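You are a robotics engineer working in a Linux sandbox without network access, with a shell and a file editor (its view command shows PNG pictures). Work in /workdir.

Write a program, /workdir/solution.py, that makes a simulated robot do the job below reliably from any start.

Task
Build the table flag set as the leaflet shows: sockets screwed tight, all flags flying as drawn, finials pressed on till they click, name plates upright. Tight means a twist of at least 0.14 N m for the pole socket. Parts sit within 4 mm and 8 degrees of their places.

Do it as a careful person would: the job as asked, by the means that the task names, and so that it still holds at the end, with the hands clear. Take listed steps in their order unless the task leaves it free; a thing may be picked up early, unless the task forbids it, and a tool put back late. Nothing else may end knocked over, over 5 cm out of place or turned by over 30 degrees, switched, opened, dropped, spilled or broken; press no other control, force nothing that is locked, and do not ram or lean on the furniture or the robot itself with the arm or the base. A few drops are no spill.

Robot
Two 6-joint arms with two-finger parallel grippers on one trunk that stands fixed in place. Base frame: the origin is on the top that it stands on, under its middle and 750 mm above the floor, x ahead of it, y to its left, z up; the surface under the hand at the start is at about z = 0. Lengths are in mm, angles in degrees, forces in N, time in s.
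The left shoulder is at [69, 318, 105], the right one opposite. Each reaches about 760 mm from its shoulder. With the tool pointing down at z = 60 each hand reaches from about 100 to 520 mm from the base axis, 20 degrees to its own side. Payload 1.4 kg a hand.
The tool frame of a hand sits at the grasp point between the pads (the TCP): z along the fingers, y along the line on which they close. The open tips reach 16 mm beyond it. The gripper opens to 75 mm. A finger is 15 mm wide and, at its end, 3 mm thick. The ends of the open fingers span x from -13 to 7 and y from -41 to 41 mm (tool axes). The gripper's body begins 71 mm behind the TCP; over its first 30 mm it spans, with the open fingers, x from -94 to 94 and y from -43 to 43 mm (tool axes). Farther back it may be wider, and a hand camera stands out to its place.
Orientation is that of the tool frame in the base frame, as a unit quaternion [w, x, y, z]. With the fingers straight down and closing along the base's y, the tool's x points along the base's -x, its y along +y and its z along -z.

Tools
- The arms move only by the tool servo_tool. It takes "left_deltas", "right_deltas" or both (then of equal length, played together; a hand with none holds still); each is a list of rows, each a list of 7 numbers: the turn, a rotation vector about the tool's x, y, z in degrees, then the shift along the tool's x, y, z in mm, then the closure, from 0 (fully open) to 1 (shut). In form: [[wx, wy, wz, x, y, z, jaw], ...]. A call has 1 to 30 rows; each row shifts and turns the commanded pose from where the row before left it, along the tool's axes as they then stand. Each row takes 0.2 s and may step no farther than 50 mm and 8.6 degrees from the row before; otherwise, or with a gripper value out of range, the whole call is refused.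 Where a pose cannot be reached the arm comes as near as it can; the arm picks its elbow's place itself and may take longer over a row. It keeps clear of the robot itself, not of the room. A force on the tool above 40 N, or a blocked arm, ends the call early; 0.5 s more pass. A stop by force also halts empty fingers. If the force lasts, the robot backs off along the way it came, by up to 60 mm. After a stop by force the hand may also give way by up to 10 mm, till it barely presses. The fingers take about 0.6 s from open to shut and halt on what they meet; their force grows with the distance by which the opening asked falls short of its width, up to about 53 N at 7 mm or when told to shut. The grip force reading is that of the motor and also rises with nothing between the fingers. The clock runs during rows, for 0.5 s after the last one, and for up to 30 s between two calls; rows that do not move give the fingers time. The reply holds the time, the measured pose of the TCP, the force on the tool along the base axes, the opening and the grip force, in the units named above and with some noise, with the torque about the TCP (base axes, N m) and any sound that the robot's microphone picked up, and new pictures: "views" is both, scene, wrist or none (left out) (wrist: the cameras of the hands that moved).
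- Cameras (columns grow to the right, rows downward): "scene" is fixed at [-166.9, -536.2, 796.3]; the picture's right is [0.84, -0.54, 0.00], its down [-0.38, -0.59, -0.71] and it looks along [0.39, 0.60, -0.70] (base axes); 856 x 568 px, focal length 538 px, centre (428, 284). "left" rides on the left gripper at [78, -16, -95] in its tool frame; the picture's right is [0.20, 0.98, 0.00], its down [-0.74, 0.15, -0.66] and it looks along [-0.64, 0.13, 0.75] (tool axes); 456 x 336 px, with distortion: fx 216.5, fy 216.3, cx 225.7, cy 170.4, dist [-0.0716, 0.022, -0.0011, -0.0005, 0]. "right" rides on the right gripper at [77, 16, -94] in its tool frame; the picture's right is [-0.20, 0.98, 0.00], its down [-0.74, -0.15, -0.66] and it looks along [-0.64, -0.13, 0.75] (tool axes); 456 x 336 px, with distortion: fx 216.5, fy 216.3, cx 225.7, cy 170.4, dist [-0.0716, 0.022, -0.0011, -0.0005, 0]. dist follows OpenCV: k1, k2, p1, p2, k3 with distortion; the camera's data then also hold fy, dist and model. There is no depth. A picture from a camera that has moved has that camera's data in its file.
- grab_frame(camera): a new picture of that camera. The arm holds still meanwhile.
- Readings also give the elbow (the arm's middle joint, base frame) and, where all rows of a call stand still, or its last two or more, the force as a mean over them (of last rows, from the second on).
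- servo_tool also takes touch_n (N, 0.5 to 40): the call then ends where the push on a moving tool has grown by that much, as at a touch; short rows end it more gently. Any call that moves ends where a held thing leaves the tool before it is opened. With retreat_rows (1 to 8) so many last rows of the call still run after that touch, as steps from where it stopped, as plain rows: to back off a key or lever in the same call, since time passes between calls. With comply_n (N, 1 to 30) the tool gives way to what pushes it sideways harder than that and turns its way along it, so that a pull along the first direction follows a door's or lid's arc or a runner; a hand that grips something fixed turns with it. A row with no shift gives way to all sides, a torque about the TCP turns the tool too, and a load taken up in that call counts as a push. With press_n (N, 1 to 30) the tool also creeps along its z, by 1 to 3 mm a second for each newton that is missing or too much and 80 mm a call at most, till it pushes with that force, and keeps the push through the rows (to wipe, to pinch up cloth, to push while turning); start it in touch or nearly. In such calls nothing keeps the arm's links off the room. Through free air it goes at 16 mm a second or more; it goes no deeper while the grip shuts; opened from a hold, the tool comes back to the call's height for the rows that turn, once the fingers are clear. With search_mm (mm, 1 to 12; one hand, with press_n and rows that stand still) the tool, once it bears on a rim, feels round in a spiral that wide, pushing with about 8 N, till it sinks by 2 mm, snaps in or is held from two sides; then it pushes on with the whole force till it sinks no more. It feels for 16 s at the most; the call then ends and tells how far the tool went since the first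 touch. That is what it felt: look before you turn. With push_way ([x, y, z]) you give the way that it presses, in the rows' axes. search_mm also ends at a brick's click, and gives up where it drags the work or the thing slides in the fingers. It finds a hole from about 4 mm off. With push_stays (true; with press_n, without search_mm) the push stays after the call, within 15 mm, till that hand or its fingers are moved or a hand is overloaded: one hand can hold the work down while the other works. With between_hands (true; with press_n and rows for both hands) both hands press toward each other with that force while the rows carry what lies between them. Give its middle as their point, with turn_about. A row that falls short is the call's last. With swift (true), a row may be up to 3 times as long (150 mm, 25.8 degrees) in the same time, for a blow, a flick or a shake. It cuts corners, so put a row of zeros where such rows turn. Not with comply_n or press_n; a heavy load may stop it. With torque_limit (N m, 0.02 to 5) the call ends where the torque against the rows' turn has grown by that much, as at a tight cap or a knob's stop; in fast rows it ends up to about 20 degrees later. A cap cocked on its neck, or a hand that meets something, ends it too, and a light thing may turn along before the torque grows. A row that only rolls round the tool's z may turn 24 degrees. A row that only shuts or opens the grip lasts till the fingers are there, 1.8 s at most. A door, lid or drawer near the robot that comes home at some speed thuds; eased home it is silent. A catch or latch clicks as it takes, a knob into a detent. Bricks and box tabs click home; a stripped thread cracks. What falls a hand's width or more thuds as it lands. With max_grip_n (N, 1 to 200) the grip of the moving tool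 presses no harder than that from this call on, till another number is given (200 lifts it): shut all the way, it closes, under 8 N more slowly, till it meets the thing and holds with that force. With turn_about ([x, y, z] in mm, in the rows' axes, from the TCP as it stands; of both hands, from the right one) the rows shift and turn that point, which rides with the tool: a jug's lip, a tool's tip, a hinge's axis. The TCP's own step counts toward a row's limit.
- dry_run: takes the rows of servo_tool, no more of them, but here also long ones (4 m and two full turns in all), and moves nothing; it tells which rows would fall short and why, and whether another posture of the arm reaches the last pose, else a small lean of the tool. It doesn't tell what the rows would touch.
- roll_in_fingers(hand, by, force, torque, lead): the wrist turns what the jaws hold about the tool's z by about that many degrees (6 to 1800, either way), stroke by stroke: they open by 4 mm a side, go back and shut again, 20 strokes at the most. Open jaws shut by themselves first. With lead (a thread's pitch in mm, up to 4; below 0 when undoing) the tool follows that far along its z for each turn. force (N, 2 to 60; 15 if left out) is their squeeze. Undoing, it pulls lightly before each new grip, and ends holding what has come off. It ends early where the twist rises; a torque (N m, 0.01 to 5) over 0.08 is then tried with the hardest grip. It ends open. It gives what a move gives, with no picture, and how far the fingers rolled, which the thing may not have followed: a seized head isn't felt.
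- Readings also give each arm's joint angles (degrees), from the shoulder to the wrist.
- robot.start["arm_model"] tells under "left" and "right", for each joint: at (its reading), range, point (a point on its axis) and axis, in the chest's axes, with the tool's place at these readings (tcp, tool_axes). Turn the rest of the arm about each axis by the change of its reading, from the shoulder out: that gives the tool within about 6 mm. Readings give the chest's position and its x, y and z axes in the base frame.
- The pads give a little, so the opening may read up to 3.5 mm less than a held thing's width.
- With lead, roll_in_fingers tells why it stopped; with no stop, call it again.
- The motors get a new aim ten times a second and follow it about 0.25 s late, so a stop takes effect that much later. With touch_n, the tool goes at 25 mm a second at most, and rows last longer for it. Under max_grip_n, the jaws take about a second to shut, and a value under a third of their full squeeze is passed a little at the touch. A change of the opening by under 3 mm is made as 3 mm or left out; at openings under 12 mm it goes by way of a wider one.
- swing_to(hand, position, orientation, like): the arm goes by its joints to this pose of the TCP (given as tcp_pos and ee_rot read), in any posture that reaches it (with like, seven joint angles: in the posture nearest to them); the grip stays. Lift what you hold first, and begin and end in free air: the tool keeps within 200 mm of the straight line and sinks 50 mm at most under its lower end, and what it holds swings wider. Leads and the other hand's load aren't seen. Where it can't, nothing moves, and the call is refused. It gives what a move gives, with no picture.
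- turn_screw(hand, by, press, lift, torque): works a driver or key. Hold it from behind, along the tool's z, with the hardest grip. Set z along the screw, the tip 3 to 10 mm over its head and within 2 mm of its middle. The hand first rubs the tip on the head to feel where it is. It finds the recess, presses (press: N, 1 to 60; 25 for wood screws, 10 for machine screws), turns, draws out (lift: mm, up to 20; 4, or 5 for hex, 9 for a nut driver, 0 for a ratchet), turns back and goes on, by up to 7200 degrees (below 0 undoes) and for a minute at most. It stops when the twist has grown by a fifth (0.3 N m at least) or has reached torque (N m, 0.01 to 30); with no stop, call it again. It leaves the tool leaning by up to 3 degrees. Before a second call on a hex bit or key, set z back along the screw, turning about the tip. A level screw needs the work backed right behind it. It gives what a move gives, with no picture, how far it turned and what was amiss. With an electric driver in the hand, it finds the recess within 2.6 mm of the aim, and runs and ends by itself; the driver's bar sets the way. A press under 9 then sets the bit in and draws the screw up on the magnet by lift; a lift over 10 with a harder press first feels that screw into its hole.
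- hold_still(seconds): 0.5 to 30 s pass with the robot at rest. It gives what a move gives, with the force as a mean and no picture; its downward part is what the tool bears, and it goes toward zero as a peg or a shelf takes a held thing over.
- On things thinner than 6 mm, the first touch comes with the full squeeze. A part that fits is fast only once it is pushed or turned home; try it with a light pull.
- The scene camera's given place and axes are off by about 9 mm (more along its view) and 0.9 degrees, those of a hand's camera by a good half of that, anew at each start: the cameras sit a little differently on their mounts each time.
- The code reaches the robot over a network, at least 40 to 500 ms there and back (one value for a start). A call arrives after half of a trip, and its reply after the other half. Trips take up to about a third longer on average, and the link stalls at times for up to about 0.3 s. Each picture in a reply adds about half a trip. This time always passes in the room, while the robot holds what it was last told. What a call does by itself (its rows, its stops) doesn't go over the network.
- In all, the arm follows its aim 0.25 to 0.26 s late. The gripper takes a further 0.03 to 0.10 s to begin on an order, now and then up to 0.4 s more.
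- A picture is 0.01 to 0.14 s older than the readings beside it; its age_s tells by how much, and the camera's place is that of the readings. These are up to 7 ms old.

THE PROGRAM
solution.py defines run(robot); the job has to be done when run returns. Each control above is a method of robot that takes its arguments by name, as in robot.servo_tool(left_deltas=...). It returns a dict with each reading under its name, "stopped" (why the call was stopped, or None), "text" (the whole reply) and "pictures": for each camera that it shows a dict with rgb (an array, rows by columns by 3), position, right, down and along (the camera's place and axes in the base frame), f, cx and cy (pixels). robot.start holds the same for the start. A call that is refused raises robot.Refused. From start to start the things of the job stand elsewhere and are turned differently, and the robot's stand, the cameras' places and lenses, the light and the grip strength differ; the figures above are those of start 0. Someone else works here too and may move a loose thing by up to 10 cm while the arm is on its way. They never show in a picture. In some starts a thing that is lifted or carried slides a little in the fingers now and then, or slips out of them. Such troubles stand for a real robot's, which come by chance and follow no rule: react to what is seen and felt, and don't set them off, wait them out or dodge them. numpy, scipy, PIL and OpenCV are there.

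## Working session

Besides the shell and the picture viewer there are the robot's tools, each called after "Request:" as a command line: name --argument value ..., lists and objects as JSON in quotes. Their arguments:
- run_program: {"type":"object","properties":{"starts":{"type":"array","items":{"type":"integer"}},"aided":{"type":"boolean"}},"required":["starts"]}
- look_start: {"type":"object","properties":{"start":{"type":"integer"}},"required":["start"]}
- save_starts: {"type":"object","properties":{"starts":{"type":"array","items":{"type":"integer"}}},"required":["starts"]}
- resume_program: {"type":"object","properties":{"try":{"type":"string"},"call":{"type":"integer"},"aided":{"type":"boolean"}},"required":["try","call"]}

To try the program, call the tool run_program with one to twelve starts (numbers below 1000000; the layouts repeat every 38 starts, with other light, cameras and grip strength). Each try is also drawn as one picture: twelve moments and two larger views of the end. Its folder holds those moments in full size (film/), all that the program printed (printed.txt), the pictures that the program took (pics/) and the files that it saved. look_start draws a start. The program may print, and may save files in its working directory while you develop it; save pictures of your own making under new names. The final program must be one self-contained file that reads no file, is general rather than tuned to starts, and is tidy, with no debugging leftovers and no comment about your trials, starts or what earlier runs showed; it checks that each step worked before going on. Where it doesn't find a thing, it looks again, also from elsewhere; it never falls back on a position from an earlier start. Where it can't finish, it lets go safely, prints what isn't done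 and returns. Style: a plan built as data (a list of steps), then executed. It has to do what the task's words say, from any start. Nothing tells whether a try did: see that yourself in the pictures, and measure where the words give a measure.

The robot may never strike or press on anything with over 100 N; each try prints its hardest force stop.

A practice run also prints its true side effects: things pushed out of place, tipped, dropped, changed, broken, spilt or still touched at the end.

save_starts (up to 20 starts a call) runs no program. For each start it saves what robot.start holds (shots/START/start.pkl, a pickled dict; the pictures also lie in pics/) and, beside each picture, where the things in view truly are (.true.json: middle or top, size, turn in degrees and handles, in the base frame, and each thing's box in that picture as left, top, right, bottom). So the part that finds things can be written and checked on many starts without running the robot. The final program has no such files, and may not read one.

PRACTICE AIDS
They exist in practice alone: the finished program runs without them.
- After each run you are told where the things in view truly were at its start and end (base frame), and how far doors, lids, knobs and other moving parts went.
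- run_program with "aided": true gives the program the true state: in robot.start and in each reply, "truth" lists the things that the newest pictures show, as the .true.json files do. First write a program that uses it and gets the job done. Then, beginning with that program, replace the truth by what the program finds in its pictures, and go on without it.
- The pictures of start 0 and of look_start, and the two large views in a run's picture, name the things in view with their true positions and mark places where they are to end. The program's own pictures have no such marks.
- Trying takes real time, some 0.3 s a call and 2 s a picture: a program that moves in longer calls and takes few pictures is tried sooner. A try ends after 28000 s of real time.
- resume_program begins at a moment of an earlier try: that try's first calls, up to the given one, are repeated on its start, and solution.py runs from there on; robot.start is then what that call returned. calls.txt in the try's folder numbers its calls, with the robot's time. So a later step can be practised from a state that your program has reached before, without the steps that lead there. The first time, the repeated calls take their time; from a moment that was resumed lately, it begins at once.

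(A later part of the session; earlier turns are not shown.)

```bash
cd /workdir; cat seg.sh; ./seg.sh 040_start75 1049 60 190
```

```text
#!/bin/bash
# seg.sh run ck [lines] : the log from a checkpoint on
f=/workdir/runs/$1/out.txt; [ -f $f ] || f=/workdir/runs/$1/printed.txt
awk -v c="$2" '$1=="==" && $3==c {on=1} on' $f | grep -v "line up" | cut -c1-${4:-150} | head -${3:-30} | sed 's/^ *//; s/  */ /g'
== ck 1049 clock 3123 cpu 167 next 0 stand the China plate in its slot
## stand the China plate in its slot 0
China plate scores 0.64 0.87 (known 0.64 0.87), 1.3 mm from where it was, lean 2
move: right cost 2.8 w 3.8 grasp at [-4.91 0. 31.73] tilt 20 goal [294.66 99.54 22.66] lean 5
confirmed 0.15 0.60 [-0.1 -0.69 -0.07 -0.92 0.23 -0.08]
flag board seen 0.75 0.74 [-0.15 -0.48 0.55] [-0.2 -0.1 -0.26]
pick miss [-0.2 1.32 -1.38 0.07 0.12 0.2 ]
in hand: width 3.1 support 0.90 n 37 [ 1.07 0.13 0.31 -0.24 -0.18 -0.11] [0.7 0.23 0.91 0.27 1.13 0.31]
flag board seen 0.68 0.71 [1.83 0.5 0.11] [-0.23 -0.07 0.15]
move: right cost 2.6 w 3.8 grasp at [-6. -0.16 28.67] tilt 20 goal [294.66 99.54 22.66] lean 5
in hand: width 3.1 support 0.62 n 39 [-1.49 0.56 -0.85 2.13 -0. 0.04] [0.58 0.22 0.91 0.31 0.95 0.26]
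base seen 0.09 0.80 [ 0.25 -0.68 0.15] [-0.02 -0.27 -0.09]
in hand: width 3.1 support 0.54 n 37 [ 0.81 -0.66 0.69 -2.28 -0.89 -0.54] [0.62 0.26 0.92 0.29 1.06 0.34]
base seen 0.09 0.74 [ 0.22 -0.08 0.63] [-0.05 0.04 -0.01]
peck [0. 0.] above [-0.22 -0.13 2.69] reached [ 0.27 -0.35 -7.05] [ 0.27 -0.35 -7.05] [0.6 1.1 2. ]
pushed to (4.5, 7.0) [-0.58 -2.54 3.5 7.81 -0.26 0.79] 3.4
pushed to (4, 4) [-1.3 -0.89 2.4 5.24 0.27 0.59] 3.4
pushed to (3, 1) [-1.7 -0.23 2.64 2.29 0.22 0.34] 3.4
pushed to (2, -1, 2) [-2.1 0.12 2.78 -0.22 0.27 0.74] 3.4
pushed to (2, -1, -2) [-1.68 -0.01 2.72 -0.25 0.29 -0.83] 3.4
pushed to (1, 0) [-2.36 0.2 2.77 0.01 0.1 -0.33] 3.4
base seen 0.09 0.78 [-0.12 0.35 0.14] [ 0.03 0.08 -0.01]
base seen 0.28 0.73 [ 1.17 -1.41 -2.32] [-0. 0.05 -0.24]
seat support 0.78
in seat? China plate 6.984805213068466 [-2.69 -0.95 3.32]
China plate scores 0.66 0.80 (known 0.66 0.80), 2.3 mm from where it was, lean 7
base seen 0.38 0.84 [-0.54 -0.76 -1.12] [0.06 0.1 0.16]
in seat? China plate 7.1424953211345965 [-3.38 -1.91 2.86]
in seat? China plate 7.1424953211345965 [-3.38 -1.91 2.86]
TROUBLE at call 1093 []
stand the China plate in its slot: the China plate is not in its seat
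== ck 1093 clock 3240 cpu 170 next 0 stand the Germany plate in its slot
## stand the Germany plate in its slot 0
Germany plate scores 0.94 0.94 (known 0.94 0.94), 2.6 mm from where it was, lean 2
move: right cost 2.9 w 3.8 grasp at [-2.31 0. 33. ] tilt 0 goal [ 296.84 -106.62 22.33] lean 8
confirmed 0.96 0.96 [ 0.27 -0.38 -0.14 -1.22 -0.1 -0.14]
flag board seen 0.88 0.87 [-0.51 -0.12 -0.08] [-0.25 -0.08 -0.17]
pick miss [ 0.26 0.48 0.42 -0.01 0.04 0.18]
the Germany plate has slid in the fingers (0.68)
in hand: width 3.1 support 0.96 n 34 [-0.83 0.53 -6.86 -0.21 -1.93 -0.18] [0.49 0.26 1.83 0.29 0.9 0.27]
flag board seen 0.87 0.85 [-1.45 0.72 0.7 ] [-0.23 -0.11 -0.06]
move: right cost 2.4 w 3.8 grasp at [-1.08 -0.58 39.75] tilt 2 goal [ 296.84 -106.62 22.33] lean 8
in hand: width 3.1 support 1.00 n 34 [ 0.3 -0.06 0.18 0.21 0.46 0.34] [0.38 0.21 1.08 0.24 0.83 0.26]
base seen 0.42 0.83 [0.48 0.39 0.38] [0.01 0.02 0.02]
in hand: width 3.1 support 0.99 n 34 [ 0.21 -0.06 0.06 -0.27 -0.49 0.01] [0.38 0.21 1.07 0.24 0.82 0.26]
base seen 0.41 0.75 [0.14 0.04 0.35] [-0.05 -0.07 -0.25]
peck [0. 0.] above [-0.28 0.2 2.42] reached [ 0.85 0.06 -5.91] [ 0.85 0.06 -5.91] [0.5 1.6 3.5]
pushed to (4.5, 7.0) [-1.46 -1.79 6.47 8.51 -0.1 1.45] 3.4
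pushed to (4, 4) [-1.85 -0.21 6.57 5.87 0.11 1.12] 3.4
pushed to (3, 1) [-2.06 0.36 6.12 2.49 -0.24 0.54] 3.4
pushed to (2, -1, 2) [-2.76 1.68 5.8 0.21 -0.54 1.29] 3.4
pushed to (2, -1, -2) [-1.86 1. 5.82 -0.4 -0.03 -0.63] 3.4
pushed to (1, 0) [-1.77 0.7 5.77 0.13 -0.37 -0.08] 3.4
TROUBLE at call 1125 []
stand the Germany plate in its slot: the Germany plate doesn't go down into its slot
in hand: width 3.4 support 0.92 n 33 [ 0.07 -0. 0.17 0.98 -1.16 -0.48] [0.36 0.22 1.08 0.26 0.75 0.29]
== ck 1127 clock 3320 cpu 173 next 0 stand the Germany plate in its slot
## stand the Germany plate in its slot 1
move: right cost 2.4 w 3.8 grasp at [-1.5 -0.35 39.37] tilt 3 goal [ 297.09 -106.21 23.03] lean 6
in hand: width 3.4 support 0.92 n 34 [-0.34 0.07 -0.19 -0.49 0.4 0.19] [0.38 0.21 1.08 0.25 0.94 0.28]
```

```bash
cd /workdir; cat tt.py | head -40; python - <<'EOF'
from tt import *
r='040_start75'
for c in vcalls(r):
    if 1049<=c<=1150:
        T=[t for t in truth_at(r,c) if 'plate' in t['name']]
        print(c,[(t['name'][:7],t['centre'],t.get('tilt'),t.get('turn')) for t in T])
EOF
cat vq.py | head -30
```

```text
import pickle,glob
def truth_at(run,call):
    T=pickle.load(open(f'/workdir/runs/{run}/views/{call:04d}.pkl','rb'))['truth'] or []
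    if not isinstance(T,list): T=sum([v if isinstance(v,list) else v['things'] for v in T.values()],[])
    return T
def vcalls(run): return sorted(int(f[-8:-4]) for f in glob.glob(f'/workdir/runs/{run}/views/*.pkl'))
def track(run,name,lo,hi,near=None):
    last=None
    for c in vcalls(run):
        if lo<=c<=hi:
            s=sorted({(*map(int,t['centre']),int(t['yaw']),int(t['tilt'])) for t in truth_at(run,c) if name in t['name'] and 'yaw' in t and (near is None or abs(t['centre'][0]-near[0])+abs(t['centre'][1]-near[1])<near[2])})
            if s and s!=last: print(c,*s,end='; '); last=s
    print()
1051 [('china n', [348.0, -385.0, 25.0], 0, None), ('germany', [348.0, -350.0, 25.0], 0, None)]
1053 [('china n', [348.0, -385.0, 25.0], 0, None), ('germany', [348.0, -350.0, 25.0], 0, None)]
1055 [('china n', [348.0, -385.0, 25.0], 0, None), ('germany', [348.0, -350.0, 25.0], 0, None)]
1062 [('china n', [348.0, -384.0, 59.0], 1, None), ('germany', [348.0, -349.0, 25.0], 0, None)]
1066 [('china n', [284.0, 101.0, 67.0], 9, None), ('germany', [348.0, -349.0, 25.0], 0, None)]
1068 [('china n', [287.0, 103.0, 54.0], 11, None), ('germany', [348.0, -349.0, 25.0], 0, None)]
1083 [('china n', [288.0, 98.0, 44.0], 6, None), ('germany', [348.0, -349.0, 25.0], 0, None)]
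1087 [('china n', [288.0, 98.0, 44.0], 6, None), ('germany', [348.0, -349.0, 25.0], 0, None)]
1089 [('china n', [288.0, 98.0, 44.0], 6, None), ('germany', [348.0, -349.0, 25.0], 0, None)]
1093 [('china n', [288.0, 98.0, 44.0], 6, None), ('germany', [348.0, -349.0, 25.0], 0, None)]
1097 [('china n', [288.0, 98.0, 44.0], 6, None), ('germany', [348.0, -349.0, 25.0], 0, None)]
1099 [('china n', [288.0, 98.0, 44.0], 6, None), ('germany', [348.0, -349.0, 25.0], 0, None)]
1101 [('china n', [288.0, 98.0, 44.0], 6, None), ('germany', [348.0, -349.0, 25.0], 0, None)]
1108 [('china n', [288.0, 98.0, 44.0], 6, None), ('germany', [350.0, -349.0, 46.0], 1, None)]
1110 [('china n', [288.0, 98.0, 44.0], 6, None), ('germany', [283.0, -104.0, 65.0], 10, None)]
1113 [('china n', [288.0, 98.0, 44.0], 6, None), ('germany', [285.0, -103.0, 52.0], 10, None)]
1127 [('china n', [288.0, 98.0, 44.0], 6, None), ('germany', [286.0, -106.0, 63.0], 10, None)]
1129 [('china n', [288.0, 98.0, 44.0], 6, None), ('germany', [286.0, -103.0, 67.0], 13, None)]
1132 [('china n', [288.0, 98.0, 44.0], 6, None), ('germany', [286.0, -100.0, 54.0], 13, None)]
1147 [('china n', [288.0, 98.0, 44.0], 6, None), ('germany', [285.0, -103.0, 66.0], 8, None)]
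1149 [('china n', [288.0, 98.0, 44.0], 6, None), ('germany', [285.0, -101.0, 68.0], 15, None)]
# vq.py half cols run:call[:kind] ... : crops round the held (either hand) or nearest thing's foot, with believed outlines of it and of near sockets
from vv import *
import os
half,cols=float(sys.argv[1]),int(sys.argv[2]); ims=[]
for a in sys.argv[3:]:
    run,cs,kind,*dz=a.split(':')
    run=run if 'start' in run else '040_start'+run
    for c in cs.split(','):
        v=vload(run,int(c)); ts=[t for t in v.things if kind in t.kind.name and 'board' not in t.kind.name]
        t=v.held if v.held in ts else min(ts,key=lambda t:length(v.pixels([t.pose[:3,3]])[0]-CENTRE)+length(t.pose[:3,3]-v.camera[:3,3]))
        near=[s for s in v.things if s.kind is SOCKET and length(s.pose[:3,3]-t.pose[:3,3])<90]
        ims.append(shot(v,t.at(0,0,float(dz[0]) if dz else 0),half,1000//cols,[t]+near if not os.environ.get('BARE') else [],f'{run[-2:]} {c}{"H" if t is v.held else ""}'))
cv2.imwrite('/workdir/v/a.png',mont(ims,cols))
```

```bash
cd /workdir; cat > t77.py <<'EOF'
import glob,re,numpy as np,os
for run in sorted(glob.glob('runs/03[1-7]_*')+glob.glob('runs/040_*')):
    f=run+'/out.txt' if os.path.exists(run+'/out.txt') else run+'/printed.txt'
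    if not os.path.exists(f): continue
    L=open(f).read().split('\n'); i=0
    num=lambda s: np.array([float(x) for x in re.findall(r'-?\d+\.?\d*(?:e-?\d+)?',s)])
    while i<len(L):
        if 'pushed to (4.5' in L[i]:
            R=[]
            g=[l for l in L[:i] if 'move:' in l][-1]; gr=num(g.split('grasp at')[1].split('goal')[0]); ln=g.split('lean')[-1]
            pk=[l for l in L[:i] if 'peck' in l][-1]
            while 'pushed to' in L[i]: R.append(num(L[i].split(')')[1])[:6]); i+=1
            R=np.array(R); ax=R[0,3:5]/np.linalg.norm(R[0,3:5]); d=np.array([ax[1],-ax[0]])
            al=R[:,:2]@d-gr[2]*np.radians(R[:,3:5]@ax)
            res=[l.strip()[:60] for l in L[i:i+14] if 'in seat?' in l or "doesn't go" in l][:1]
            print(run[5:].replace('_start',':'),'g',gr[[0,2,3]].round().astype(int),'lean',ln,'along',al.round(1),'z',R[[0,-1],2].round(1),'dip',(R[[0,-1],3:5]@ax).round(),re.sub(r'(\.\d)\d+',r'\1',' '.join(res)).replace('in seat? ','')[:44])
        i+=1
EOF
python t77.py | sed 's/  */ /g'
```

```text
037:58 g [19 27 50] lean 6 along [-0.2 -0.4 -1.8 -1.7 -1.5 -0.6] z [ 1.1 -1.9] dip [7. 0.] China plate -0.6 [ 1.0 -1.0 -0.8]
037:61 g [-7 29 21] lean 6 along [7.6 6. 4. 3.6 3.4 4.6] z [ 0.6 -6.7] dip [ 6. -2.] China plate -3.1 [-1.3 0.0 -4.1]
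037:61 g [-5 30 8] lean 6 along [ 0.3 -1.3 -1.1 -0.5 -0.5 -0.5] z [ 2.4 -2.1] dip [8. 0.] Germany plate 0.5 [-0.5 0.2 -0.8
037:65 g [-10 27 39] lean 8 along [ 2.4 2. 1.6 1.5 1.4 -0.2] z [ 0.7 -7. ] dip [ 7. -1.] China plate -1.7 [ 0.8 1.2 -1.8]
037:65 g [-5 40 24] lean 6 along [-0.1 -2.1 -2.5 -1.5 -1.3 -1.1] z [ 4.2 -1. ] dip [7. 0.] Germany plate -1.5 [-1.0 -0.6 -2.0
040:66 g [-7 29 19] lean 5 along [-0.8 -1.1 -1.6 -1.5 -0.7 -1.1] z [ 2.1 -3.8] dip [ 8. -0.] China plate -0.5 [ 0.8 0.2 -0.8]
040:66 g [-4 30 0] lean 6 along [ 0.9 0. 0. -0.1 0.9 0.4] z [-0.7 -5.3] dip [ 7. -0.] Germany plate -0.9 [ 1.5 0.2 -1.3
040:70 g [-6 31 10] lean 8 along [1.6 0.4 0.3 0. 0.2 0.9] z [ 3.1 -2. ] dip [ 8. -0.] China plate -1.5 [ 1.2 0.3 -1.9]
040:70 g [-3 32 1] lean 5 along [ 1.3 -0.9 -1. -0.4 -1.4 -0.1] z [ 2.7 -4.3] dip [ 7. -0.] Germany plate -1.4 [-0.0 0.1 -1.7
040:71 g [-19 31 10] lean 5 along [3.5 1.9 1.5 1.8 1.7 1.9] z [ 1.8 -2.3] dip [ 7. -1.] China plate 1.2 [ 0.1 -3.5 0.9]
040:71 g [ 8 30 20] lean 6 along [-0.2 -1. -1.2 -1. -0.2 0.7] z [ 2.6 -2. ] dip [ 8. -0.] Germany plate -0.4 [-0.0 -0.8 -0.
040:75 g [-6 29 20] lean 5 along [-1.4 -1.7 -0.9 0.1 0.2 -0.1] z [3.5 2.8] dip [8. 0.] China plate 6.9 [-2.6 -0.9 3.3]
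040:75 g [-1 40 2] lean 8 along [-4.1 -3.8 -2.1 -1.8 -0.7 -0.8] z [6.5 5.8] dip [9. 0.] stand the Germany plate in its slot: the Ger
040:75 g [-2 39 3] lean 6 along [-5.5 -5.1 -2.9 -3.2 -1.9 -1.8] z [5.8 4.6] dip [9. 0.] stand the Germany plate in its slot: the Ger
040:75 g [-1 39 3] lean 8 along [-8.5 -7.9 -7. -6.6 -5.4 -5.6] z [6. 4.2] dip [10. 1.] stand the Germany plate in its slot: the Ger
040:75 g [-1 39 1] lean 8 along [1.1 1.6 2.8 3.5 4.6 4.5] z [6.6 5.6] dip [ 8. -1.] stand the Germany plate in its slot: the Ger
040:75 g [-1 39 2] lean 8 along [-3.6 -3.9 -3.1 -2.2 -1.1 -1.6] z [4.2 2.1] dip [ 8. -0.] Germany plate 2.3 [-1.2 -1.0 -1.8
040:75 g [-30 31 31] lean 3 along [1.5 1.5 2.1 1.6 2. 2.6] z [ 0.4 -2.7] dip [ 7. -1.] China plate 3.2 [-0.8 -3.3 0.6]
040:75 g [ 3 30 1] lean 6 along [3.3 2.4 3.1 3.9 4.5 4. ] z [ 1. -0.9] dip [ 7. -1.] Germany plate 9.0 [-5.7 -3.9 3.0]
040:76 g [17 27 42] lean 6 along [2.1 2.1 0.7 0.6 0.5 1. ] z [-0.3 -2. ] dip [ 6. -0.] China plate -1.0 [ 0.8 -1.0 -1.1]
040:76 g [-15 32 10] lean 3 along [-4.3 -5. -6.8 -5.6 -5.9 -5. ] z [-0.9 -4.1] dip [8. 1.] Germany plate -1.6 [ 1.1 -0.0 -1.8
040:77 g [-6 29 9] lean 8 along [ 0.1 -1. -1.8 -0.9 -1.1 0. ] z [ 3. -1.6] dip [8. 0.] China plate 0.7 [-0.3 1.5 0.3]
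040:77 g [-4 31 3] lean 3 along [ 0.4 -2.6 -1.5 -0.9 -1.1 -0.8] z [ 3.4 -1.8] dip [8. 0.] Germany plate -0.2 [ 0.6 0.5 -1.0
```

```bash
cd /workdir; cat > e16.py <<'EOF'
from ed import *
sub('r_plates','''LEVELLING = ((4.5, DIP), (4, 4), (3, 1), (2, -1, 2), (2, -1, -2), (1, 0))  # mm along the slot, degrees of dip and of yaw''',
'''LEVELLING = ((2, DIP), (2, 4), (2, 1), (1, -1, 2), (1, -1, -2), (0, 0))  # mm on toward the slot's end, degrees of dip and of yaw''')
between('r_plates','''    level = level @ shift(y=carry''','''        raise Trouble(f"the {plate.kind.name} doesn't go down''','''    level = level @ shift(y=carry(inverse(dipped(0, 0)) @ plate.pose, [corner])[0, Y])
    for slide in (6, 10, 13):
        push(arm, 0, shift(z=3) @ dipped(slide, DIP) @ arm.grasp)
        end = (carry(inverse(dipped(0, 0)) @ plate.pose, [corner])[0] - corner) @ unit(corner)
        print("    slid", slide, end, offset(arm.tool, dipped(0, 0) @ arm.grasp))
        for along, *angles in LEVELLING:
            push(arm, 7, dipped(end + along, *angles) @ arm.grasp, max_grip_n=20)
            print("    pushed to", (along, *angles), offset(arm.tool, dipped(0, 0) @ arm.grasp), arm.width)
        proud = arm.tool[2, 3] - (dipped(0, 0) @ arm.grasp)[2, 3]
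        if proud < 1:
            break
    if proud > 3:
''')
sub('b_shapes','''    missed: tuple = ()  # the tool poses at which a grip on it has failed
''','''    missed: tuple = ()  # the tool poses at which a grip on it has failed
    failed: tuple = ()  # those at which it did not get into its seat
''')
sub('j_moves','''        pairs, sums = cheap_first(pairs, totals[pairs] + reach_costs(arm, tools, rise) + (push_costs(arm, tools, force) if force else 0), 600)
''','''        sums = totals[pairs] + reach_costs(arm, tools, rise) + (push_costs(arm, tools, force) if force else 0) + 4 * likeness_to(tools, thing.failed)
        pairs, sums = cheap_first(pairs, sums, 600)
''')
sub('j_moves','''    for tool in thing.missed:
        costs += 7 * np.exp(-length(tools[alive, :3, 3] - tool[:3, 3]) / 40 - length(tools[alive, :3, Z] - tool[:3, Z]) / 0.5)
''','''    costs += 7 * likeness_to(tools[alive], thing.missed)
''')
sub('j_moves','''def pick_options(''','''def likeness_to(tools, earlier):
    """For each pose of the tool, to how many of some earlier ones it comes near."""
    return sum(np.exp(-length(tools[:, :3, 3] - tool[:3, 3]) / 40 - length(tools[:, :3, Z] - tool[:3, Z]) / 0.5) for tool in earlier)


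def pick_options(''')
sub('m_fitting','''        arm = self.arm
        self.arrive()
''','''        arm = self.arm
        self.part.failed += (self.tool(0),)
        self.arrive()
''')
sub('p_flags','''    goals = seat(cell, STUDS[k], COLLAR_TOP) @ turn(Z, yaws)

    def move(arm, grips, grasps, costs):
        return None if grips is FLAG_END_GRIPS else cheapest_move(
            cell, arm, flag, grips, grasps, costs, goals, (yaws != 0) + np.abs(yaws) / 70, POLE_TOP - COLLAR_TOP + 17)
''','''    goals = seat(cell, STUDS[k], COLLAR_TOP) @ turn(Z, yaws)
    cloths = [obstacle("cloth", other.kind.solids[1:], other.pose) for other in cell.all(*FLAGS) if other in cell.mounted.values()]
    gaps = gap_to_things(moved_balls(goals, flag.kind.balls[flag.kind.balls[:, X] > 10]), cloths)
    goal_costs = (yaws != 0) * (1 + np.abs(yaws) / 70 + 8 * ramp(gaps, 16, 3))

    def move(arm, grips, grasps, costs):
        return None if grips is FLAG_END_GRIPS else cheapest_move(cell, arm, flag, grips, grasps, costs, goals, goal_costs, POLE_TOP - COLLAR_TOP + 17)
''')
EOF
python e16.py; sed -n 40,78p src/b_shapes.py; ./seg.sh 040_start77 1054 70 130 | grep -v "^base seen"
```

```text
        radius = half.min()
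        spans = [np.linspace(-h + radius, h - radius, int(np.ceil(2 * (h - radius) / max(1.5 * radius, 9) - 0.2)) + 1) for h in half]
        centres = np.column_stack(grid(*spans)) + self.middle
        return np.column_stack([centres, np.full(len(centres), radius)])


def box(xs, ys, zs, colour=None):
    return Solid(np.column_stack(grid(xs, ys, zs)), colour)


def lathe(profile, colour=None, at=(0, 0)):
    """A round piece from (height, radius) pairs."""
    angles = np.radians(np.arange(0, 360, 20))
    return Solid([(at[0] + 1.01 * r * np.cos(a), at[1] + 1.01 * r * np.sin(a), z) for z, r in profile for a in angles], colour)


def rim(height, radius):
    return lathe([(height - 0.03, radius), (height + 0.03, radius)], "rim")


class Kind:
    """A sort of thing: its pieces, the colours that give it away, the ways it may rest, as (roll, pitch), and its inner edges."""

    def __init__(self, name, solids, colours=(), rests=((0, 0),), rims=()):
        self.name, self.solids, self.colours, self.drawn = name, solids, colours, solids + list(rims)
        self.corners = np.concatenate([solid.corners for solid in solids])
        self.balls = np.concatenate([solid.balls() for solid in solids])
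        self.middle, self.size = (self.corners.min(0) + self.corners.max(0)) / 2, np.ptp(self.corners, axis=0)
        self.rests = np.array([turn(X, roll) @ turn(Y, pitch) @ shift(*-self.middle) for roll, pitch in rests])
        self.rests[:, 2, 3] -= carry(self.rests, self.corners)[..., 2].min(1)
        self.skin = {colour: np.zeros((0, 6)) for colour in colours}
        for solid in solids:
            if solid.colour in colours:
                points, normals = solid.skin(int(np.clip(solid.radius ** 2 / 25, 60, 900)))
                bare = np.all([other.distance(points + 0.05 * unit(normals)) > 0 for other in solids], 0)
                self.skin[solid.colour] = np.concatenate([self.skin[solid.colour], np.hstack([points, normals])[bare]])
        self.area = sum(length(skin[:, 3:]).sum() for skin in self.skin.values()) / 4


== ck 1054 clock 2911 cpu 135 next 0 check that all flags still fly as drawn
## check that all flags still fly as drawn 1
flag seen 0.72 0.85 [ 1.7 0.97 -1.82 0.22 3.53 -0.77]
flag seen 0.53 0.63 [ 0.86 2.52 -2.39 -1.16 3.08 24.13]
TROUBLE at call 1064 []
check that all flags still fly as drawn: no finger gets to the office flag
== ck 1064 clock 2941 cpu 137 next 0 check that all flags still fly as drawn
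## check that all flags still fly as drawn 2
flag seen 0.62 0.70 [ 1.13 1.17 -1.4 0.23 3.19 -0.87]
flag seen 0.62 0.68 [ 0.58 2.49 -2.62 -1.14 3.25 24.14]
TROUBLE at call 1074 []
check that all flags still fly as drawn: no finger gets to the office flag
== ck 1074 clock 2971 cpu 139 next 0 check that all flags still fly as drawn
## check that all flags still fly as drawn 3
flag seen 0.68 0.86 [ 1.74 1.52 -2.01 0.29 3.39 -0.75]
flag seen 0.55 0.68 [ 0.9 2.28 -2.13 -1.13 3.35 24.22]
TROUBLE at call 1084 []
check that all flags still fly as drawn: no finger gets to the office flag
== ck 1084 clock 3001 cpu 142 next 0 check that all flags still fly as drawn
## check that all flags still fly as drawn 4
flag seen 0.69 0.79 [ 1.68 1.73 -2.54 0.2 3.32 -0.72]
flag seen 0.62 0.68 [ 0.89 2.48 -2.82 -1.12 3.2 24.22]
TROUBLE at call 1096 []
check that all flags still fly as drawn: no finger gets to the office flag
== ck 1096 clock 3033 cpu 144 next 0 check that all flags still fly as drawn
## check that all flags still fly as drawn 5
flag seen 0.63 0.78 [ 1.41 1.53 -1.65 0.11 3.11 -0.74]
flag seen 0.55 0.65 [ 0.78 2.33 -2.25 -1.13 3.5 24.28]
TROUBLE at call 1106 []
check that all flags still fly as drawn: no finger gets to the office flag
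## end
not done
end clock 3067.8 cpu 146 calls 1107
```

```bash
cd /workdir; cat > t78.py <<'EOF'
import build; build.build((),'S.py')
from off import *
import S
cell=load('040_start77',1064)
print(cell.base.pose[:3,3].round(),heading(cell.base.pose),[(t.kind.name,t.middle().round().tolist()) for t in cell.others() if t.kind in (LEAFLET,TRAY)])
k=1; start,end=24,0
flag, axis, way = cell.mounted[FLAGS[k], k], seat(cell, STUDS[k], CLOTH_TOP), np.sign(end - start)
axis[:2, 3] = flag.at(0, 0, 52)[:2]
for dip in (13,9):
  for radius in (85,72,55,38):
    for back in (12,8):
      for arm in cell.arms:
        angles=np.linspace(start-back*way,end,3)
        paths=touching_poses(axis @ turn(Z, angles) @ shift(radius) @ turn(Z, 90 - 90 * way), POKES, dip)
        space = cell.space(arm, arm.hand(0), [flag]); space.things.append(obstacle("sleeve", flag.kind.solids[:1], flag.pose))
        rc=reach_costs(arm,paths.reshape(-1,4,4),POKE_RISE).reshape(paths.shape[:2]).max(1)
        print(dip,radius,back,arm.name,np.isfinite(rc).sum(),round(best_poke(space,paths,40)[0],1),round(best_poke(space,paths,400)[0],1),end=' | ')
      print()
EOF
python t78.py; grep -n "push \|flag seen" runs/040_start77/out.txt | cut -c1-110 | sed 's/  */ /g' | tail -32 | head -22
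```

```text
[282.   6.   1.] -11.680994697411744 [('leaflet', [597.0, 101.0, 136.0]), ('laundry tray', [486.0, 532.0, 80.0])]
13 85 12 left 157 1.3 1.3 | 13 85 12 right 125 2.0 2.0 | 
13 85 8 left 157 1.3 1.3 | 13 85 8 right 129 1.9 1.9 | 
13 72 12 left 163 1.1 1.1 | 13 72 12 right 134 1.5 1.5 | 
13 72 8 left 164 1.1 1.1 | 13 72 8 right 135 1.4 1.4 | 
13 55 12 left 166 1.1 1.1 | 13 55 12 right 142 1.3 1.3 | 
13 55 8 left 166 1.1 1.1 | 13 55 8 right 144 1.2 1.2 | 
13 38 12 left 170 1.1 1.1 | 13 38 12 right 154 1.3 1.3 | 
13 38 8 left 171 1.1 1.1 | 13 38 8 right 155 1.3 1.3 | 
9 85 12 left 148 1.3 1.3 | 9 85 12 right 125 1.9 1.9 | 
9 85 8 left 150 1.3 1.3 | 9 85 8 right 128 1.8 1.8 | 
9 72 12 left 152 1.2 1.2 | 9 72 12 right 132 1.2 1.2 | 
9 72 8 left 153 1.2 1.2 | 9 72 8 right 137 1.2 1.2 | 
9 55 12 left 162 1.2 1.2 | 9 55 12 right 141 1.1 1.1 | 
9 55 8 left 162 1.2 1.2 | 9 55 8 right 141 1.1 1.1 | 
9 38 12 left 162 1.2 1.2 | 9 38 12 right 149 1.3 1.3 | 
9 38 8 left 163 1.2 1.2 | 9 38 8 right 149 1.3 1.3 | 
289: flag seen 0.83 0.87 [ -2. -0.06 -2.72 4.21 1.28 -151.14]
290: push right -151.19810244353894 20.0 58
292: flag seen 0.86 0.87 [ 2.32 -0.49 -2.13 1.06 2.84 0.79]
326: flag seen 0.56 0.69 [ 1.52 0.86 -2.07 0.07 3.33 -3.64]
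327: push right -3.6435615733151017 20.0 9
329: flag seen 0.64 0.71 [ 0.99 -0.27 -1.44 0.46 4.06 3.03]
330: push left 3.052852369253808 20.0 9
332: flag seen 0.64 0.71 [ 1.24 1.25 -1.57 0.33 3.42 -4.5 ]
333: push right -4.49949724369938 20.0 9
335: flag seen 0.68 0.73 [ 1.86 -0.55 -1.75 -0.01 3.1 3.91]
336: push left 3.915326565037155 20.0 9
338: flag seen 0.56 0.67 [ 1.58 1.16 -2.17 0.16 3.25 -3.46]
339: push right -3.45917628041509 20.0 9
341: flag seen 0.70 0.75 [ 1.7 -0.43 -1.18 -0.14 3.42 3.62]
342: push left 3.616452344049462 20.0 9
344: flag seen 0.64 0.75 [ 1.14 0.96 -1.02 0.16 3.58 -4.33]
345: push right -4.325965644630452 20.0 9
347: flag seen 0.64 0.72 [ 2.19 -0.24 -2.03 -0.27 3.44 3.31]
518: flag seen 0.70 0.84 [ 1.22 1.52 -2.11 -0.07 3.51 18.39]
519: push left 18.40835670620462 30.0 14
521: flag seen 0.59 0.92 [ 0.98 1.85 -1.6 -0.17 3.15 -0.82]
522: flag seen 0.55 0.66 [ 0.77 2.71 -2.42 -1.08 3.34 24.18]
```

```bash
cd /workdir; cat > e17.py <<'EOF'
from ed import *
between('p_flags','''    flag, end = cell.mounted[FLAGS[k], k], None
''','''        print("    push", arm.name''','''    flag, way, overshoot = cell.mounted[FLAGS[k], k], 0, 0
    for count in range(8):
        angle, cell.zones = sight_flag(cell, k), []
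        if abs(angle - goal) < max(within, 0.7 * count):
            return count
        overshoot = np.clip(overshoot + 0.8 * way * (angle - goal), -5, 5) if abs(angle - goal) < 8 else 0
        swing = free_swing(cell, flag, k)
        if abs(angle) > 90 and not swing.min() - 20 < angle < swing.max() + 20:
            angle -= np.sign(angle) * 360
        way = np.sign(goal - angle)
        arm, tools = best_push(cell, k, angle, goal - way * min(overshoot, abs(goal - angle) - 0.5))
''')
sub('p_flags','within=2.5','within=3')
sub('p_flags','fly_flag(cell, k, 3.6)','fly_flag(cell, k, 4)')
EOF
python e17.py; cat src/o_poles.py src/n_sockets.py
```

```text
# ---------------------------------------------------------------- poles

POLE_GRIPS = Grips(POLE, 7.7, 24, 30, lambda x, height, tilt, depth: ((height - 60) / 45) ** 2 + ((abs(tilt) - 55) / 40) ** 2 + ((depth - 5) / 7) ** 2 + (tilt > 0),
                   [0], (48, 56, 64, 100, 120, 140), ROUND, np.arange(-130, 131, 10), (2, 6, 10))
POLE_PINCH_GRIPS = Grips(POLE, 7.7, 22, 30, lambda x, height, tilt, depth: 1.5 + ((height - 64) / 45) ** 2 + ((abs(tilt) - 90) / 25) ** 2 + (tilt > 0),
                         [0], (54, 64, 98), ROUND, both_ways(range(60, 121, 10)), (11, 13), press=2)
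POLE_SEATED, SOCKET_DEPTH = 36.0, 24.0
COLLAR_TOP, POLE_TOP = POLE_SEATED + 83, POLE_SEATED + 158


def pole_errand(cell, pole, k):
    def move(arm, grips, grasps, costs):
        return cheapest_move(cell, arm, pole, grips, grasps, costs, all_round(seat(cell, STUDS[k], POLE_SEATED)), 0, 40)

    return Errand(pole, (POLE_GRIPS, POLE_PINCH_GRIPS), 40, move)


def lay_down_pole(cell, thing):
    """Lays the nearest pole that stands in the way to a thing on the table, where it can be taken again; tells whether there was one."""
    near = {pole: length((pole.middle() - thing.middle())[:2]) for pole in cell.loose(POLE) if lean(pole.pose) < 45}
    for pole in sorted((pole for pole in near if near[pole] < 110), key=near.get):
        views = locate(cell, pole)
        moves = resting_moves(cell, pole, holds(cell, pole_errand(cell, pole, 1), pole), POLE.rests[1], (0, -5, 5, -10, 10))
        move = cheapest(move for move in itertools.islice(moves, 8) for lying in [Thing(POLE, move.resting)]
                        if next_move(cell, pole_errand(cell, lying, 1), lying, 0))
        if move:
            print("    lay down", move.cost, move.resting[:3, 3], move.grasp[:3, 3], lean(move.grasp), lean(move.goal))
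            pick(cell, pole, move, views, 40)
            set_down(cell, move, LIFT)
            return True
    return False


def changes(view, other, pixels):
    """How surely the view differs from another from the same place at these pixels."""
    here, there = (np.float32(sample(cv2.blur(each.rgb, (2, 2), anchor=(0, 0)), pixels - 0.5)) for each in (view, other))
    return ramp(length(here - there) / (length(here) + 60), 0.035, 0.13)


def along_poles(view, poles, heights, out, up=0):
    """The pixels at some heights of each of the poles, and so far to the side of its axis."""
    points = poles[:, None, :3, 3] + (heights + up)[:, None] * poles[:, None, :3, Z]
    return view.pixels(points + out * unit(np.cross(poles[:, None, :3, Z], points - view.camera[:3, 3])))


def pole_marks(view, empty, poles, heights):
    """How much it looks as if each of the poles passed these heights in a view, and not in the empty one; about 1 at best."""
    def edge(rgb, side):
        inner, outer, above, below = (np.float32(sample(rgb, along_poles(view, poles, heights, side * out, up)))
                                      for out, up in ((3.3, 0), (4.5, 0), (3.3, 0.6), (3.3, -0.6)))
        slope = np.maximum(length(inner - outer) - length(above - below), 0)
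        return slope / (slope + 0.06 * (length(inner) + 60))

    inside, outside = (np.mean([changes(view, empty, along_poles(view, poles, heights, out)) for out in outs], 0)
                       for outs in ((-3, -1.5, 0, 1.5, 3), (-6, -4.8, 4.8, 6)))
    edges = sum(edge(view.rgb, side) - 0.7 * edge(empty.rgb, side) for side in (1, -1)) / 2
    return (0.7 * (inside - outside) + 0.6 * edges) * sample(view.open, along_poles(view, poles, heights, 0)) / 255


def foot_marks(view, empty, pole, slides):
    """For each slide of a pole along itself, how well its foot then ends what has changed in a view."""
    heights = slides - 3.3 * np.tan(np.arcsin(unit(view.camera[:3, 3] - pole[:3, 3]) @ pole[:3, Z]))
    changed = np.sort([changes(view, empty, along_poles(view, pole[None], heights, out))[0] for out in (-2.8, -1.4, 0, 1.4, 2.8)], 0)[2:].mean(0)
    return np.cumsum(((changed - 0.45) * sample(view.open, along_poles(view, pole[None], heights, 0))[0] / 255)[::-1])[::-1]


class PoleInsertion(Insertion):
    """A pole may swing in the fingers, which its own camera doesn't show. So the other hand watches it along the closing line,
    and tells it from the background by a first picture in which it stands aside."""

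    def __init__(self, cell, move, k):
        super().__init__(cell, move, cell.base, SOCKET_DEPTH, (1.3, 1.3), 10)
        self.socket, self.watcher, self.empty, self.tool_aside = cell.mounted[SOCKET, k], cell.other(self.arm), None, None

    def sight_base(self, views):
        super().sight_base([view.behind(self.watcher) if view.side == self.arm.side else view for view in views])

    def posture_aside(self):
        arm, tool = self.arm, self.tool(HOVER + 14)
        postures = arm.solve(shift(*np.outer(unit(np.cross(tool[:3, Y], UP)), (-20, 20, -13, 13))) @ tool)
        return postures[np.minimum(arm.leeway(postures), self.cell.space(arm).clearance(np.nan_to_num(postures))).clip(None, (9, 9, 4, 4)).argmax()]

    def arrive(self):
        self.cell.go(self.arm, self.posture_aside())
        self.sight_base([check_grip(self.arm)])

    def watch_costs(self, watcher, postures):
        """What it costs to look askew to the closing line, to miss stretches of the pole, or to have another in line; the holding hand needs its room."""
        tools, marks = watcher.frames(postures)[:, 6], carry(self.socket.pose, np.outer((8, 25, 42, 52, 62, 74, 130), UP))
        eye, points = watcher.build.camera[:3, 3], carry(inverse(tools), marks)
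        hidden = (np.abs(to_pixels(carry(inverse(watcher.build.camera), points)) - CENTRE) > (225, 165)).any(-1)
        for solid, T in gripper_pieces(np.eye(4), OPENING - 8):
            hidden |= solid.entry(carry(inverse(T), [eye])[0], points - eye) < 1
        ways = unit((carry(tools, [eye])[:, 0] - marks[0]) * (1, 1, 0))
        square = (ways @ self.arm.tool[:3, Y]) ** 2
        costs = np.where((square > 0.35) & ~hidden[:, 1:4].any(1), 5 * (1 - square) + hidden.sum(1), np.inf)
        for pole in self.cell.all(POLE):
            costs += 2 * (pole is not self.part) * ramp(np.abs(ways @ unit((pole.pose[:3, 3] - marks[0]) * (1, 1, 0))), 0.94, 0.99)
        for height in (HOVER, -SOCKET_DEPTH):
            rated = cheap_first(np.arange(len(costs)), costs, 300)[0]
            space = self.cell.space(watcher, watcher.hand(OPENING), beside=self.arm.postures(self.tool(height)))
            costs[np.setdiff1d(np.arange(len(costs)), rated[space.clearance(postures[rated]) > 10] if len(rated) else [])] = np.inf
        return costs

    def side_view(self):
        """A new picture from the watching hand and the empty one, both placed by where they show the socket."""
        view, socket = self.watcher.look(), self.socket.pose
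        across = np.column_stack(grid(*[np.arange(-18, 18.1, 1.5)] * 2)) @ view.camera[:3, :2].T
        starts = shift(*across.T) @ socket
        fits = [fit_outline(SOCKET.drawn, start, [view], (3, 3, 3, 0.05, 0.05, 0.05), self.part.pieces(), (4, 3, 2))
                for start in (socket, starts[(agreement(SOCKET, starts, [view], 2) - length(across) / 200).argmax()])]
        fit = max(fits, key=lambda fit: fit.support + agreement(SOCKET, fit.pose[None], [view])[0])
        print(f"    socket from the side {fit.support:.2f}", fit.pose[:3, 3] - socket[:3, 3], "way", unit(view.camera[:3, 3] - socket[:3, 3]) @ self.arm.tool[:3, :3])
        if fit.support < 0.45:
            raise Unseen("the socket doesn't show from the side")
        self.empty.camera = view.camera
        return [each.moved(socket @ inverse(fit.pose), 0.2) for each in (view, self.empty)]

    def seen_pole(self, view, empty):
        """The pose, swung and shifted between the pads, at which a side view shows the held pole."""
        arm, known = self.arm, self.part.pose
        pads = carry(arm.grasp, [(-2, 0, 7)])[0, Z]
        out, swing = grid(np.arange(-24, 24.1, 0.4), np.arange(-22, 22.1))
        at_pads = out + pads * np.radians(swing)
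        out, swing, at_pads = (each[np.abs(at_pads) < 12] for each in (out, swing, at_pads))
        ways = np.block([[unit(np.cross(arm.tool[:3, Y], known[:3, Z])), 0, 0, 0], [0, 0, 0, arm.tool[:3, Y]]])
        heights = np.arange(max(7, 7 - self.place()[Z]), 150, 2.0)
        heights = heights[np.abs(heights - pads) > 9]
        weights = np.interp(heights, (40, 90), (1, 0.4))
        scores = pole_marks(view, empty, nudge(known, np.column_stack([out, swing]) @ ways), heights) @ weights - (at_pads / 6) ** 2 - (swing / 10) ** 2
        belief = np.exp(2 * (scores - scores.max())) * (np.abs(out - out[scores.argmax()]) < 2)
        found = np.average([out, swing], 1, belief)
        print(f"    pole from the side {scores.max():.1f} / {scores[np.abs(out - found[0]) > 4].max():.1f}", found)
        if scores.max() < 4:
            raise Unseen("the pole doesn't show from the side")
        return nudge(known, found @ ways)

    def measure(self):
        """Sets the pole to where both hands see it over its socket, and tells how far that moves its foot."""
        arm, before, slides = self.arm, self.part.pose, np.arange(-15, 25, 0.5)
        self.sight_base([check_grip(arm)])
        view, empty = self.side_view()
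        pole = self.seen_pole(view, empty)
        marks = foot_marks(view, empty, pole, slides) + foot_marks(empty, view, self.tool_aside @ inverse(arm.tool) @ pole, slides)
        self.part.pose = twist(untwist(pole @ shift(z=slides[(marks - (slides / 5) ** 2 / 2).argmax()])))
        arm.taken = arm.grasp = twist(untwist(inverse(self.part.pose) @ arm.tool))
        print("    pole measured", offset(self.part.pose, before), self.place())
        return length(offset(self.part.pose, before) * (1, 1, 0.4, 0.6, 0.6, 0))

    def take_sight(self, helped):
        cell, arm = self.cell, self.arm
        for first in (not helped, False):
            try:
                cell.busy = arm
                if not first:
                    arm.glide(arm.frames(self.posture_aside())[6], 6)
                self.tool_aside = arm.tool
                self.empty = cell.look_at(self.socket.at(0, 0, 50), 175, skip=[self.part, self.socket], elevation=22, rate=self.watch_costs)
                for height in (HOVER + 10, HOVER + 1, HOVER + 1, HOVER + 1):
                    self.line_up(height, 2)
                    if self.measure() < 1.2 and height < HOVER + 10:
                        break
                return unit((arm.tool[:3, Y] @ cell.base.pose[:3, :3]) * (1, 1, 0)) + UP
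            except Unseen as trouble:
                print(trouble)
            finally:
                cell.busy = None
        self.empty = None
        fit_grasp(arm, [arm.look()])
        return super().take_sight(True)

    def in_mouth(self):
        """Whether the pole passes through the mouth of the socket, and not beside its neck."""
        pole = self.part.pose
        with contextlib.suppress(Unseen):
            pole = self.seen_pole(*self.side_view()) if self.empty else pole
        astray = carry(inverse(pole), [self.socket.at(0, 0, SOCKET.size[Z])])[0, :2]
        print("    pole astray", astray)
        return length(astray) < 6.5

    def peck(self):
        return super().peck() and self.in_mouth()


def place_pole(cell, k):
    if (POLE, k) in cell.mounted:
        return check_seat(cell, POLE, k)
    move = fetch(cell, POLE, pole_errand, k)
    arm, pole, insertion = move.arm, move.arm.held, PoleInsertion(cell, move, k)
    insertion.run()
    lower(arm, seat(cell, STUDS[k], POLE_SEATED), SOCKET_DEPTH, 9)
    insertion.sight_base([check_grip(arm)])
    if not insertion.in_mouth():
        raise Trouble("the pole stands beside its socket")
    let_go(arm)
    pole.pose, cell.mounted[POLE, k] = seat(cell, STUDS[k], POLE_SEATED), pole
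    withdraw(arm)
    check_seat(cell, POLE, k, arm.look())


# ---------------------------------------------------------------- sockets

ROUND = np.arange(0, 360, 15)
SOCKET_GRIPS = Grips(SOCKET, 17.3, 31, 25, lambda x, height, tilt, depth: ((height - 29) / 7) ** 2 + (tilt / 60) ** 2 + ((depth - 6) / 7) ** 2
                     + 4 * ramp(height - overhang(90 - np.abs(tilt), depth), 20.5, 14.5),
                     [0], (22, 26, 30, 34), ROUND, np.arange(-135, 136, 7.5), (2, 6, 9.5, 12.5))
SOCKET_END_GRIPS = Grips(SOCKET, 38, 50, 25, lambda x, height, tilt, depth: 2 + ((depth - 6) / 7) ** 2,
                         [0], [0], (0, 180), np.arange(-180, 180, 7.5), (2, 6, 9.5), shift(z=19) @ turn(X, 90))
SOCKET_RESTS = ((SOCKET.rests[0], (0, 8, -8, 15, -15, 22, -22, 28, -28)), (SOCKET.rests[1], LYING_LEANS))
SOCKET_SEATED = 22.0
STROKE_STEP, STROKE_OPENING = 7.5, 36.0
THREAD_TURNS = 5.3
TIGHT = 0.24  # N m, well above what is asked


def socket_errand(cell, socket, k):
    def move(arm, grips, grasps, costs):
        fit = (lean(grasps) > 115) & (grips is SOCKET_GRIPS)
        return cheapest_move(cell, arm, socket, grips, grasps[fit], costs[fit], all_round(seat(cell, STUDS[k], SOCKET_SEATED)), 0, LIFT)

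    return Errand(socket, (SOCKET_GRIPS, SOCKET_END_GRIPS), LOW_LIFT, move, SOCKET_RESTS)


def place_socket(cell, k):
    move = fetch(cell, SOCKET, socket_errand, k)
    socket = move.arm.held
    move.goal = seat(cell, STUDS[k], SOCKET_SEATED) @ turn(Z, heading(inverse(cell.base.pose) @ move.goal))
    Insertion(cell, move, cell.base, STUD_TOP + 1.5 - SOCKET_SEATED, (1.4, 1.4), 7).run()
    push(move.arm, 4)
    print("    pushed to", (inverse(seat(cell, STUDS[k], 0)) @ socket.pose)[:3, 3])
    let_go(move.arm)
    socket.pose, cell.mounted[SOCKET, k] = seat(cell, STUDS[k], SOCKET_SEATED + 2), socket
    withdraw(move.arm, 30)


def best_stroke(cell, socket):
    """The arm, and the tool's poses in the socket's frame, for a long clockwise stroke with the tool near upright."""
    choices = []
    for arm, tilt in itertools.product(cell.arms, (0, 12, -12, 25, -25, 40, 55)):
        grasps = turn(Z, np.arange(720, 0, -STROKE_STEP)) @ shift(z=35) @ turn(Y, 180 - tilt) @ shift(2.5, 0, -6)
        tools = socket.pose @ grasps
        costs = reach_costs(arm, tools, 10)
        near = np.isfinite(costs)
        costs[near] += room_costs(cell.space(arm, work_hand(arm, STROKE_OPENING), [socket]), tools[near], 10)
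        for rows, first in itertools.product(range(5, 28, 2), range(len(grasps) // 2)):
            choices.append((60 / rows + abs(tilt) / 12 + 0.6 * costs[first:first + rows].mean(), arm, grasps[first:first + rows]))
    cost, arm, grasps = min(choices, key=lambda choice: choice[0])
    if not np.isfinite(cost):
        raise Trouble("no hand gets round the socket")
    return arm, grasps


def screw_socket(cell, k):
    """Turns the socket stroke by stroke till it seats, and on with the hardest grip till strokes end early at a high twist, again and again."""
    socket = cell.mounted[SOCKET, k]
    arm, grasps = best_stroke(cell, socket)
    print("    stroke", arm.name, len(grasps), 180 - lean(grasps[0]))
    arm.grips, turned, halts, rise = SOCKET_GRIPS, 0, [], 0

    def round_socket(angles):
        return arm.postures(shift(z=rise) @ socket.pose @ turn(Z, -np.asarray(angles)) @ grasps[0])

    cell.go(arm, arm.postures(socket.pose @ grasps[0] @ shift(z=-30)), STROKE_OPENING)
    sight_base(cell, [arm.look()], socket.pose[:3, 3])
    arm.line_up(socket.pose @ grasps[0] @ shift(z=-18), (socket.pose @ grasps[0])[:3, Z], 1.5, 2)
    arm.glide(socket.pose @ grasps[0], 6)
    while True:
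        hard = any(halts[-2:]) or turned > THREAD_TURNS * 360
        for _ in range(3):
            arm.settle(round_socket(0))
            arm.set_opening(0, max_grip_n=200 if hard else 20)
            if gripping(arm):
                break
            rise += 4 if arm.width > SOCKET_GRIPS.width else -4  # the pads met the flange, or nothing
            arm.set_opening(STROKE_OPENING)
            arm.follow(round_socket([0, 0]))
        if not gripping(arm) or turned > (THREAD_TURNS + 2) * 360:
            raise Trouble("the socket doesn't screw onto its stud")
        aims, arm.way = arm.aims_for(round_socket(np.arange(2, 45, 2) if any(halts[-1:]) else STROKE_STEP * np.arange(1, len(grasps))))
        stop = arm.drive(aims, torque_limit=TIGHT if hard else 0.15)
        stroke = wrap(-heading(inverse(socket.pose) @ arm.tool @ inverse(grasps[0])) - 120) + 120
        print(f"    turned {stroke:.0f} stop {bool(stop)} w {arm.width:.1f}", arm.reply[arm.name + "_wrist_torque"], (inverse(socket.pose) @ arm.tool @ inverse(grasps[0]))[:3, 3])
        arm.set_opening(STROKE_OPENING)
        if stop and "torque" not in stop:
            raise Trouble(f"the {arm.name} arm was stopped: {stop}")
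        halts.append(bool(stop) * (1 + (hard and stroke < 35) + 2 * (hard and stroke < 16)))
        if sum(halts[-4:]) >= 6:
            break
        turned += max(stroke, 30)
        arm.follow(round_socket(np.linspace(stroke, 0, int(abs(stroke) / 8) + 2)[1:]))
        if len(halts) % 3 == 0:
            sight_base(cell, [arm.look()], socket.pose[:3, 3])
    socket.pose = seat(cell, STUDS[k], SOCKET_SEATED)
    withdraw(arm, 30)


def fit_socket(cell, k):
    if (SOCKET, k) in cell.mounted:
        check_seat(cell, SOCKET, k)
    else:
        place_socket(cell, k)
    screw_socket(cell, k)
```

```bash
cd /workdir; grep -n "TROUBLE" -A1 runs/040_start72/out.txt | grep -v TROUBLE | grep -v "^--" | cut -c1-140; grep -n "^==" runs/040_start72/out.txt | cut -c1-100 | head -8; ls runs/040_start72 | head -30 | tr '\n' ' '
```

```text
127-screw the Germany socket tight: no way is found to move the socket
134-screw the Germany socket tight: the left arm finds no free way
158-screw the Germany socket tight: the fingers missed the socket and shut to 23 mm
169-screw the Germany socket tight: the hand doesn't get square to the socket
211-screw the Germany socket tight: the hand doesn't get square to the socket
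236-screw the Germany socket tight: no way is found to move the socket
3:== ck 63 clock 150 cpu 14 next 0 find the parts
5:== ck 69 clock 199 cpu 48 next 0 pull apart any flags that are stuck together
7:== ck 69 clock 199 cpu 48 next 0 screw the China socket tight
63:== ck 199 clock 571 cpu 61 next 0 screw the office socket tight
111:== ck 327 clock 962 cpu 74 next 0 screw the Germany socket tight
128:== ck 358 clock 1046 cpu 86 next 0 screw the Germany socket tight
135:== ck 370 clock 1084 cpu 91 next 0 screw the Germany socket tight
159:== ck 408 clock 1190 cpu 105 next 0 screw the Germany socket tight
calls.txt ck_0063.pkl ck_0069.pkl ck_0199.pkl ck_0327.pkl ck_0358.pkl ck_0370.pkl ck_0408.pkl ck_0425.pkl ck_0490.pkl film film.png log.pkl out.txt pics printed.txt solution.py views 
```

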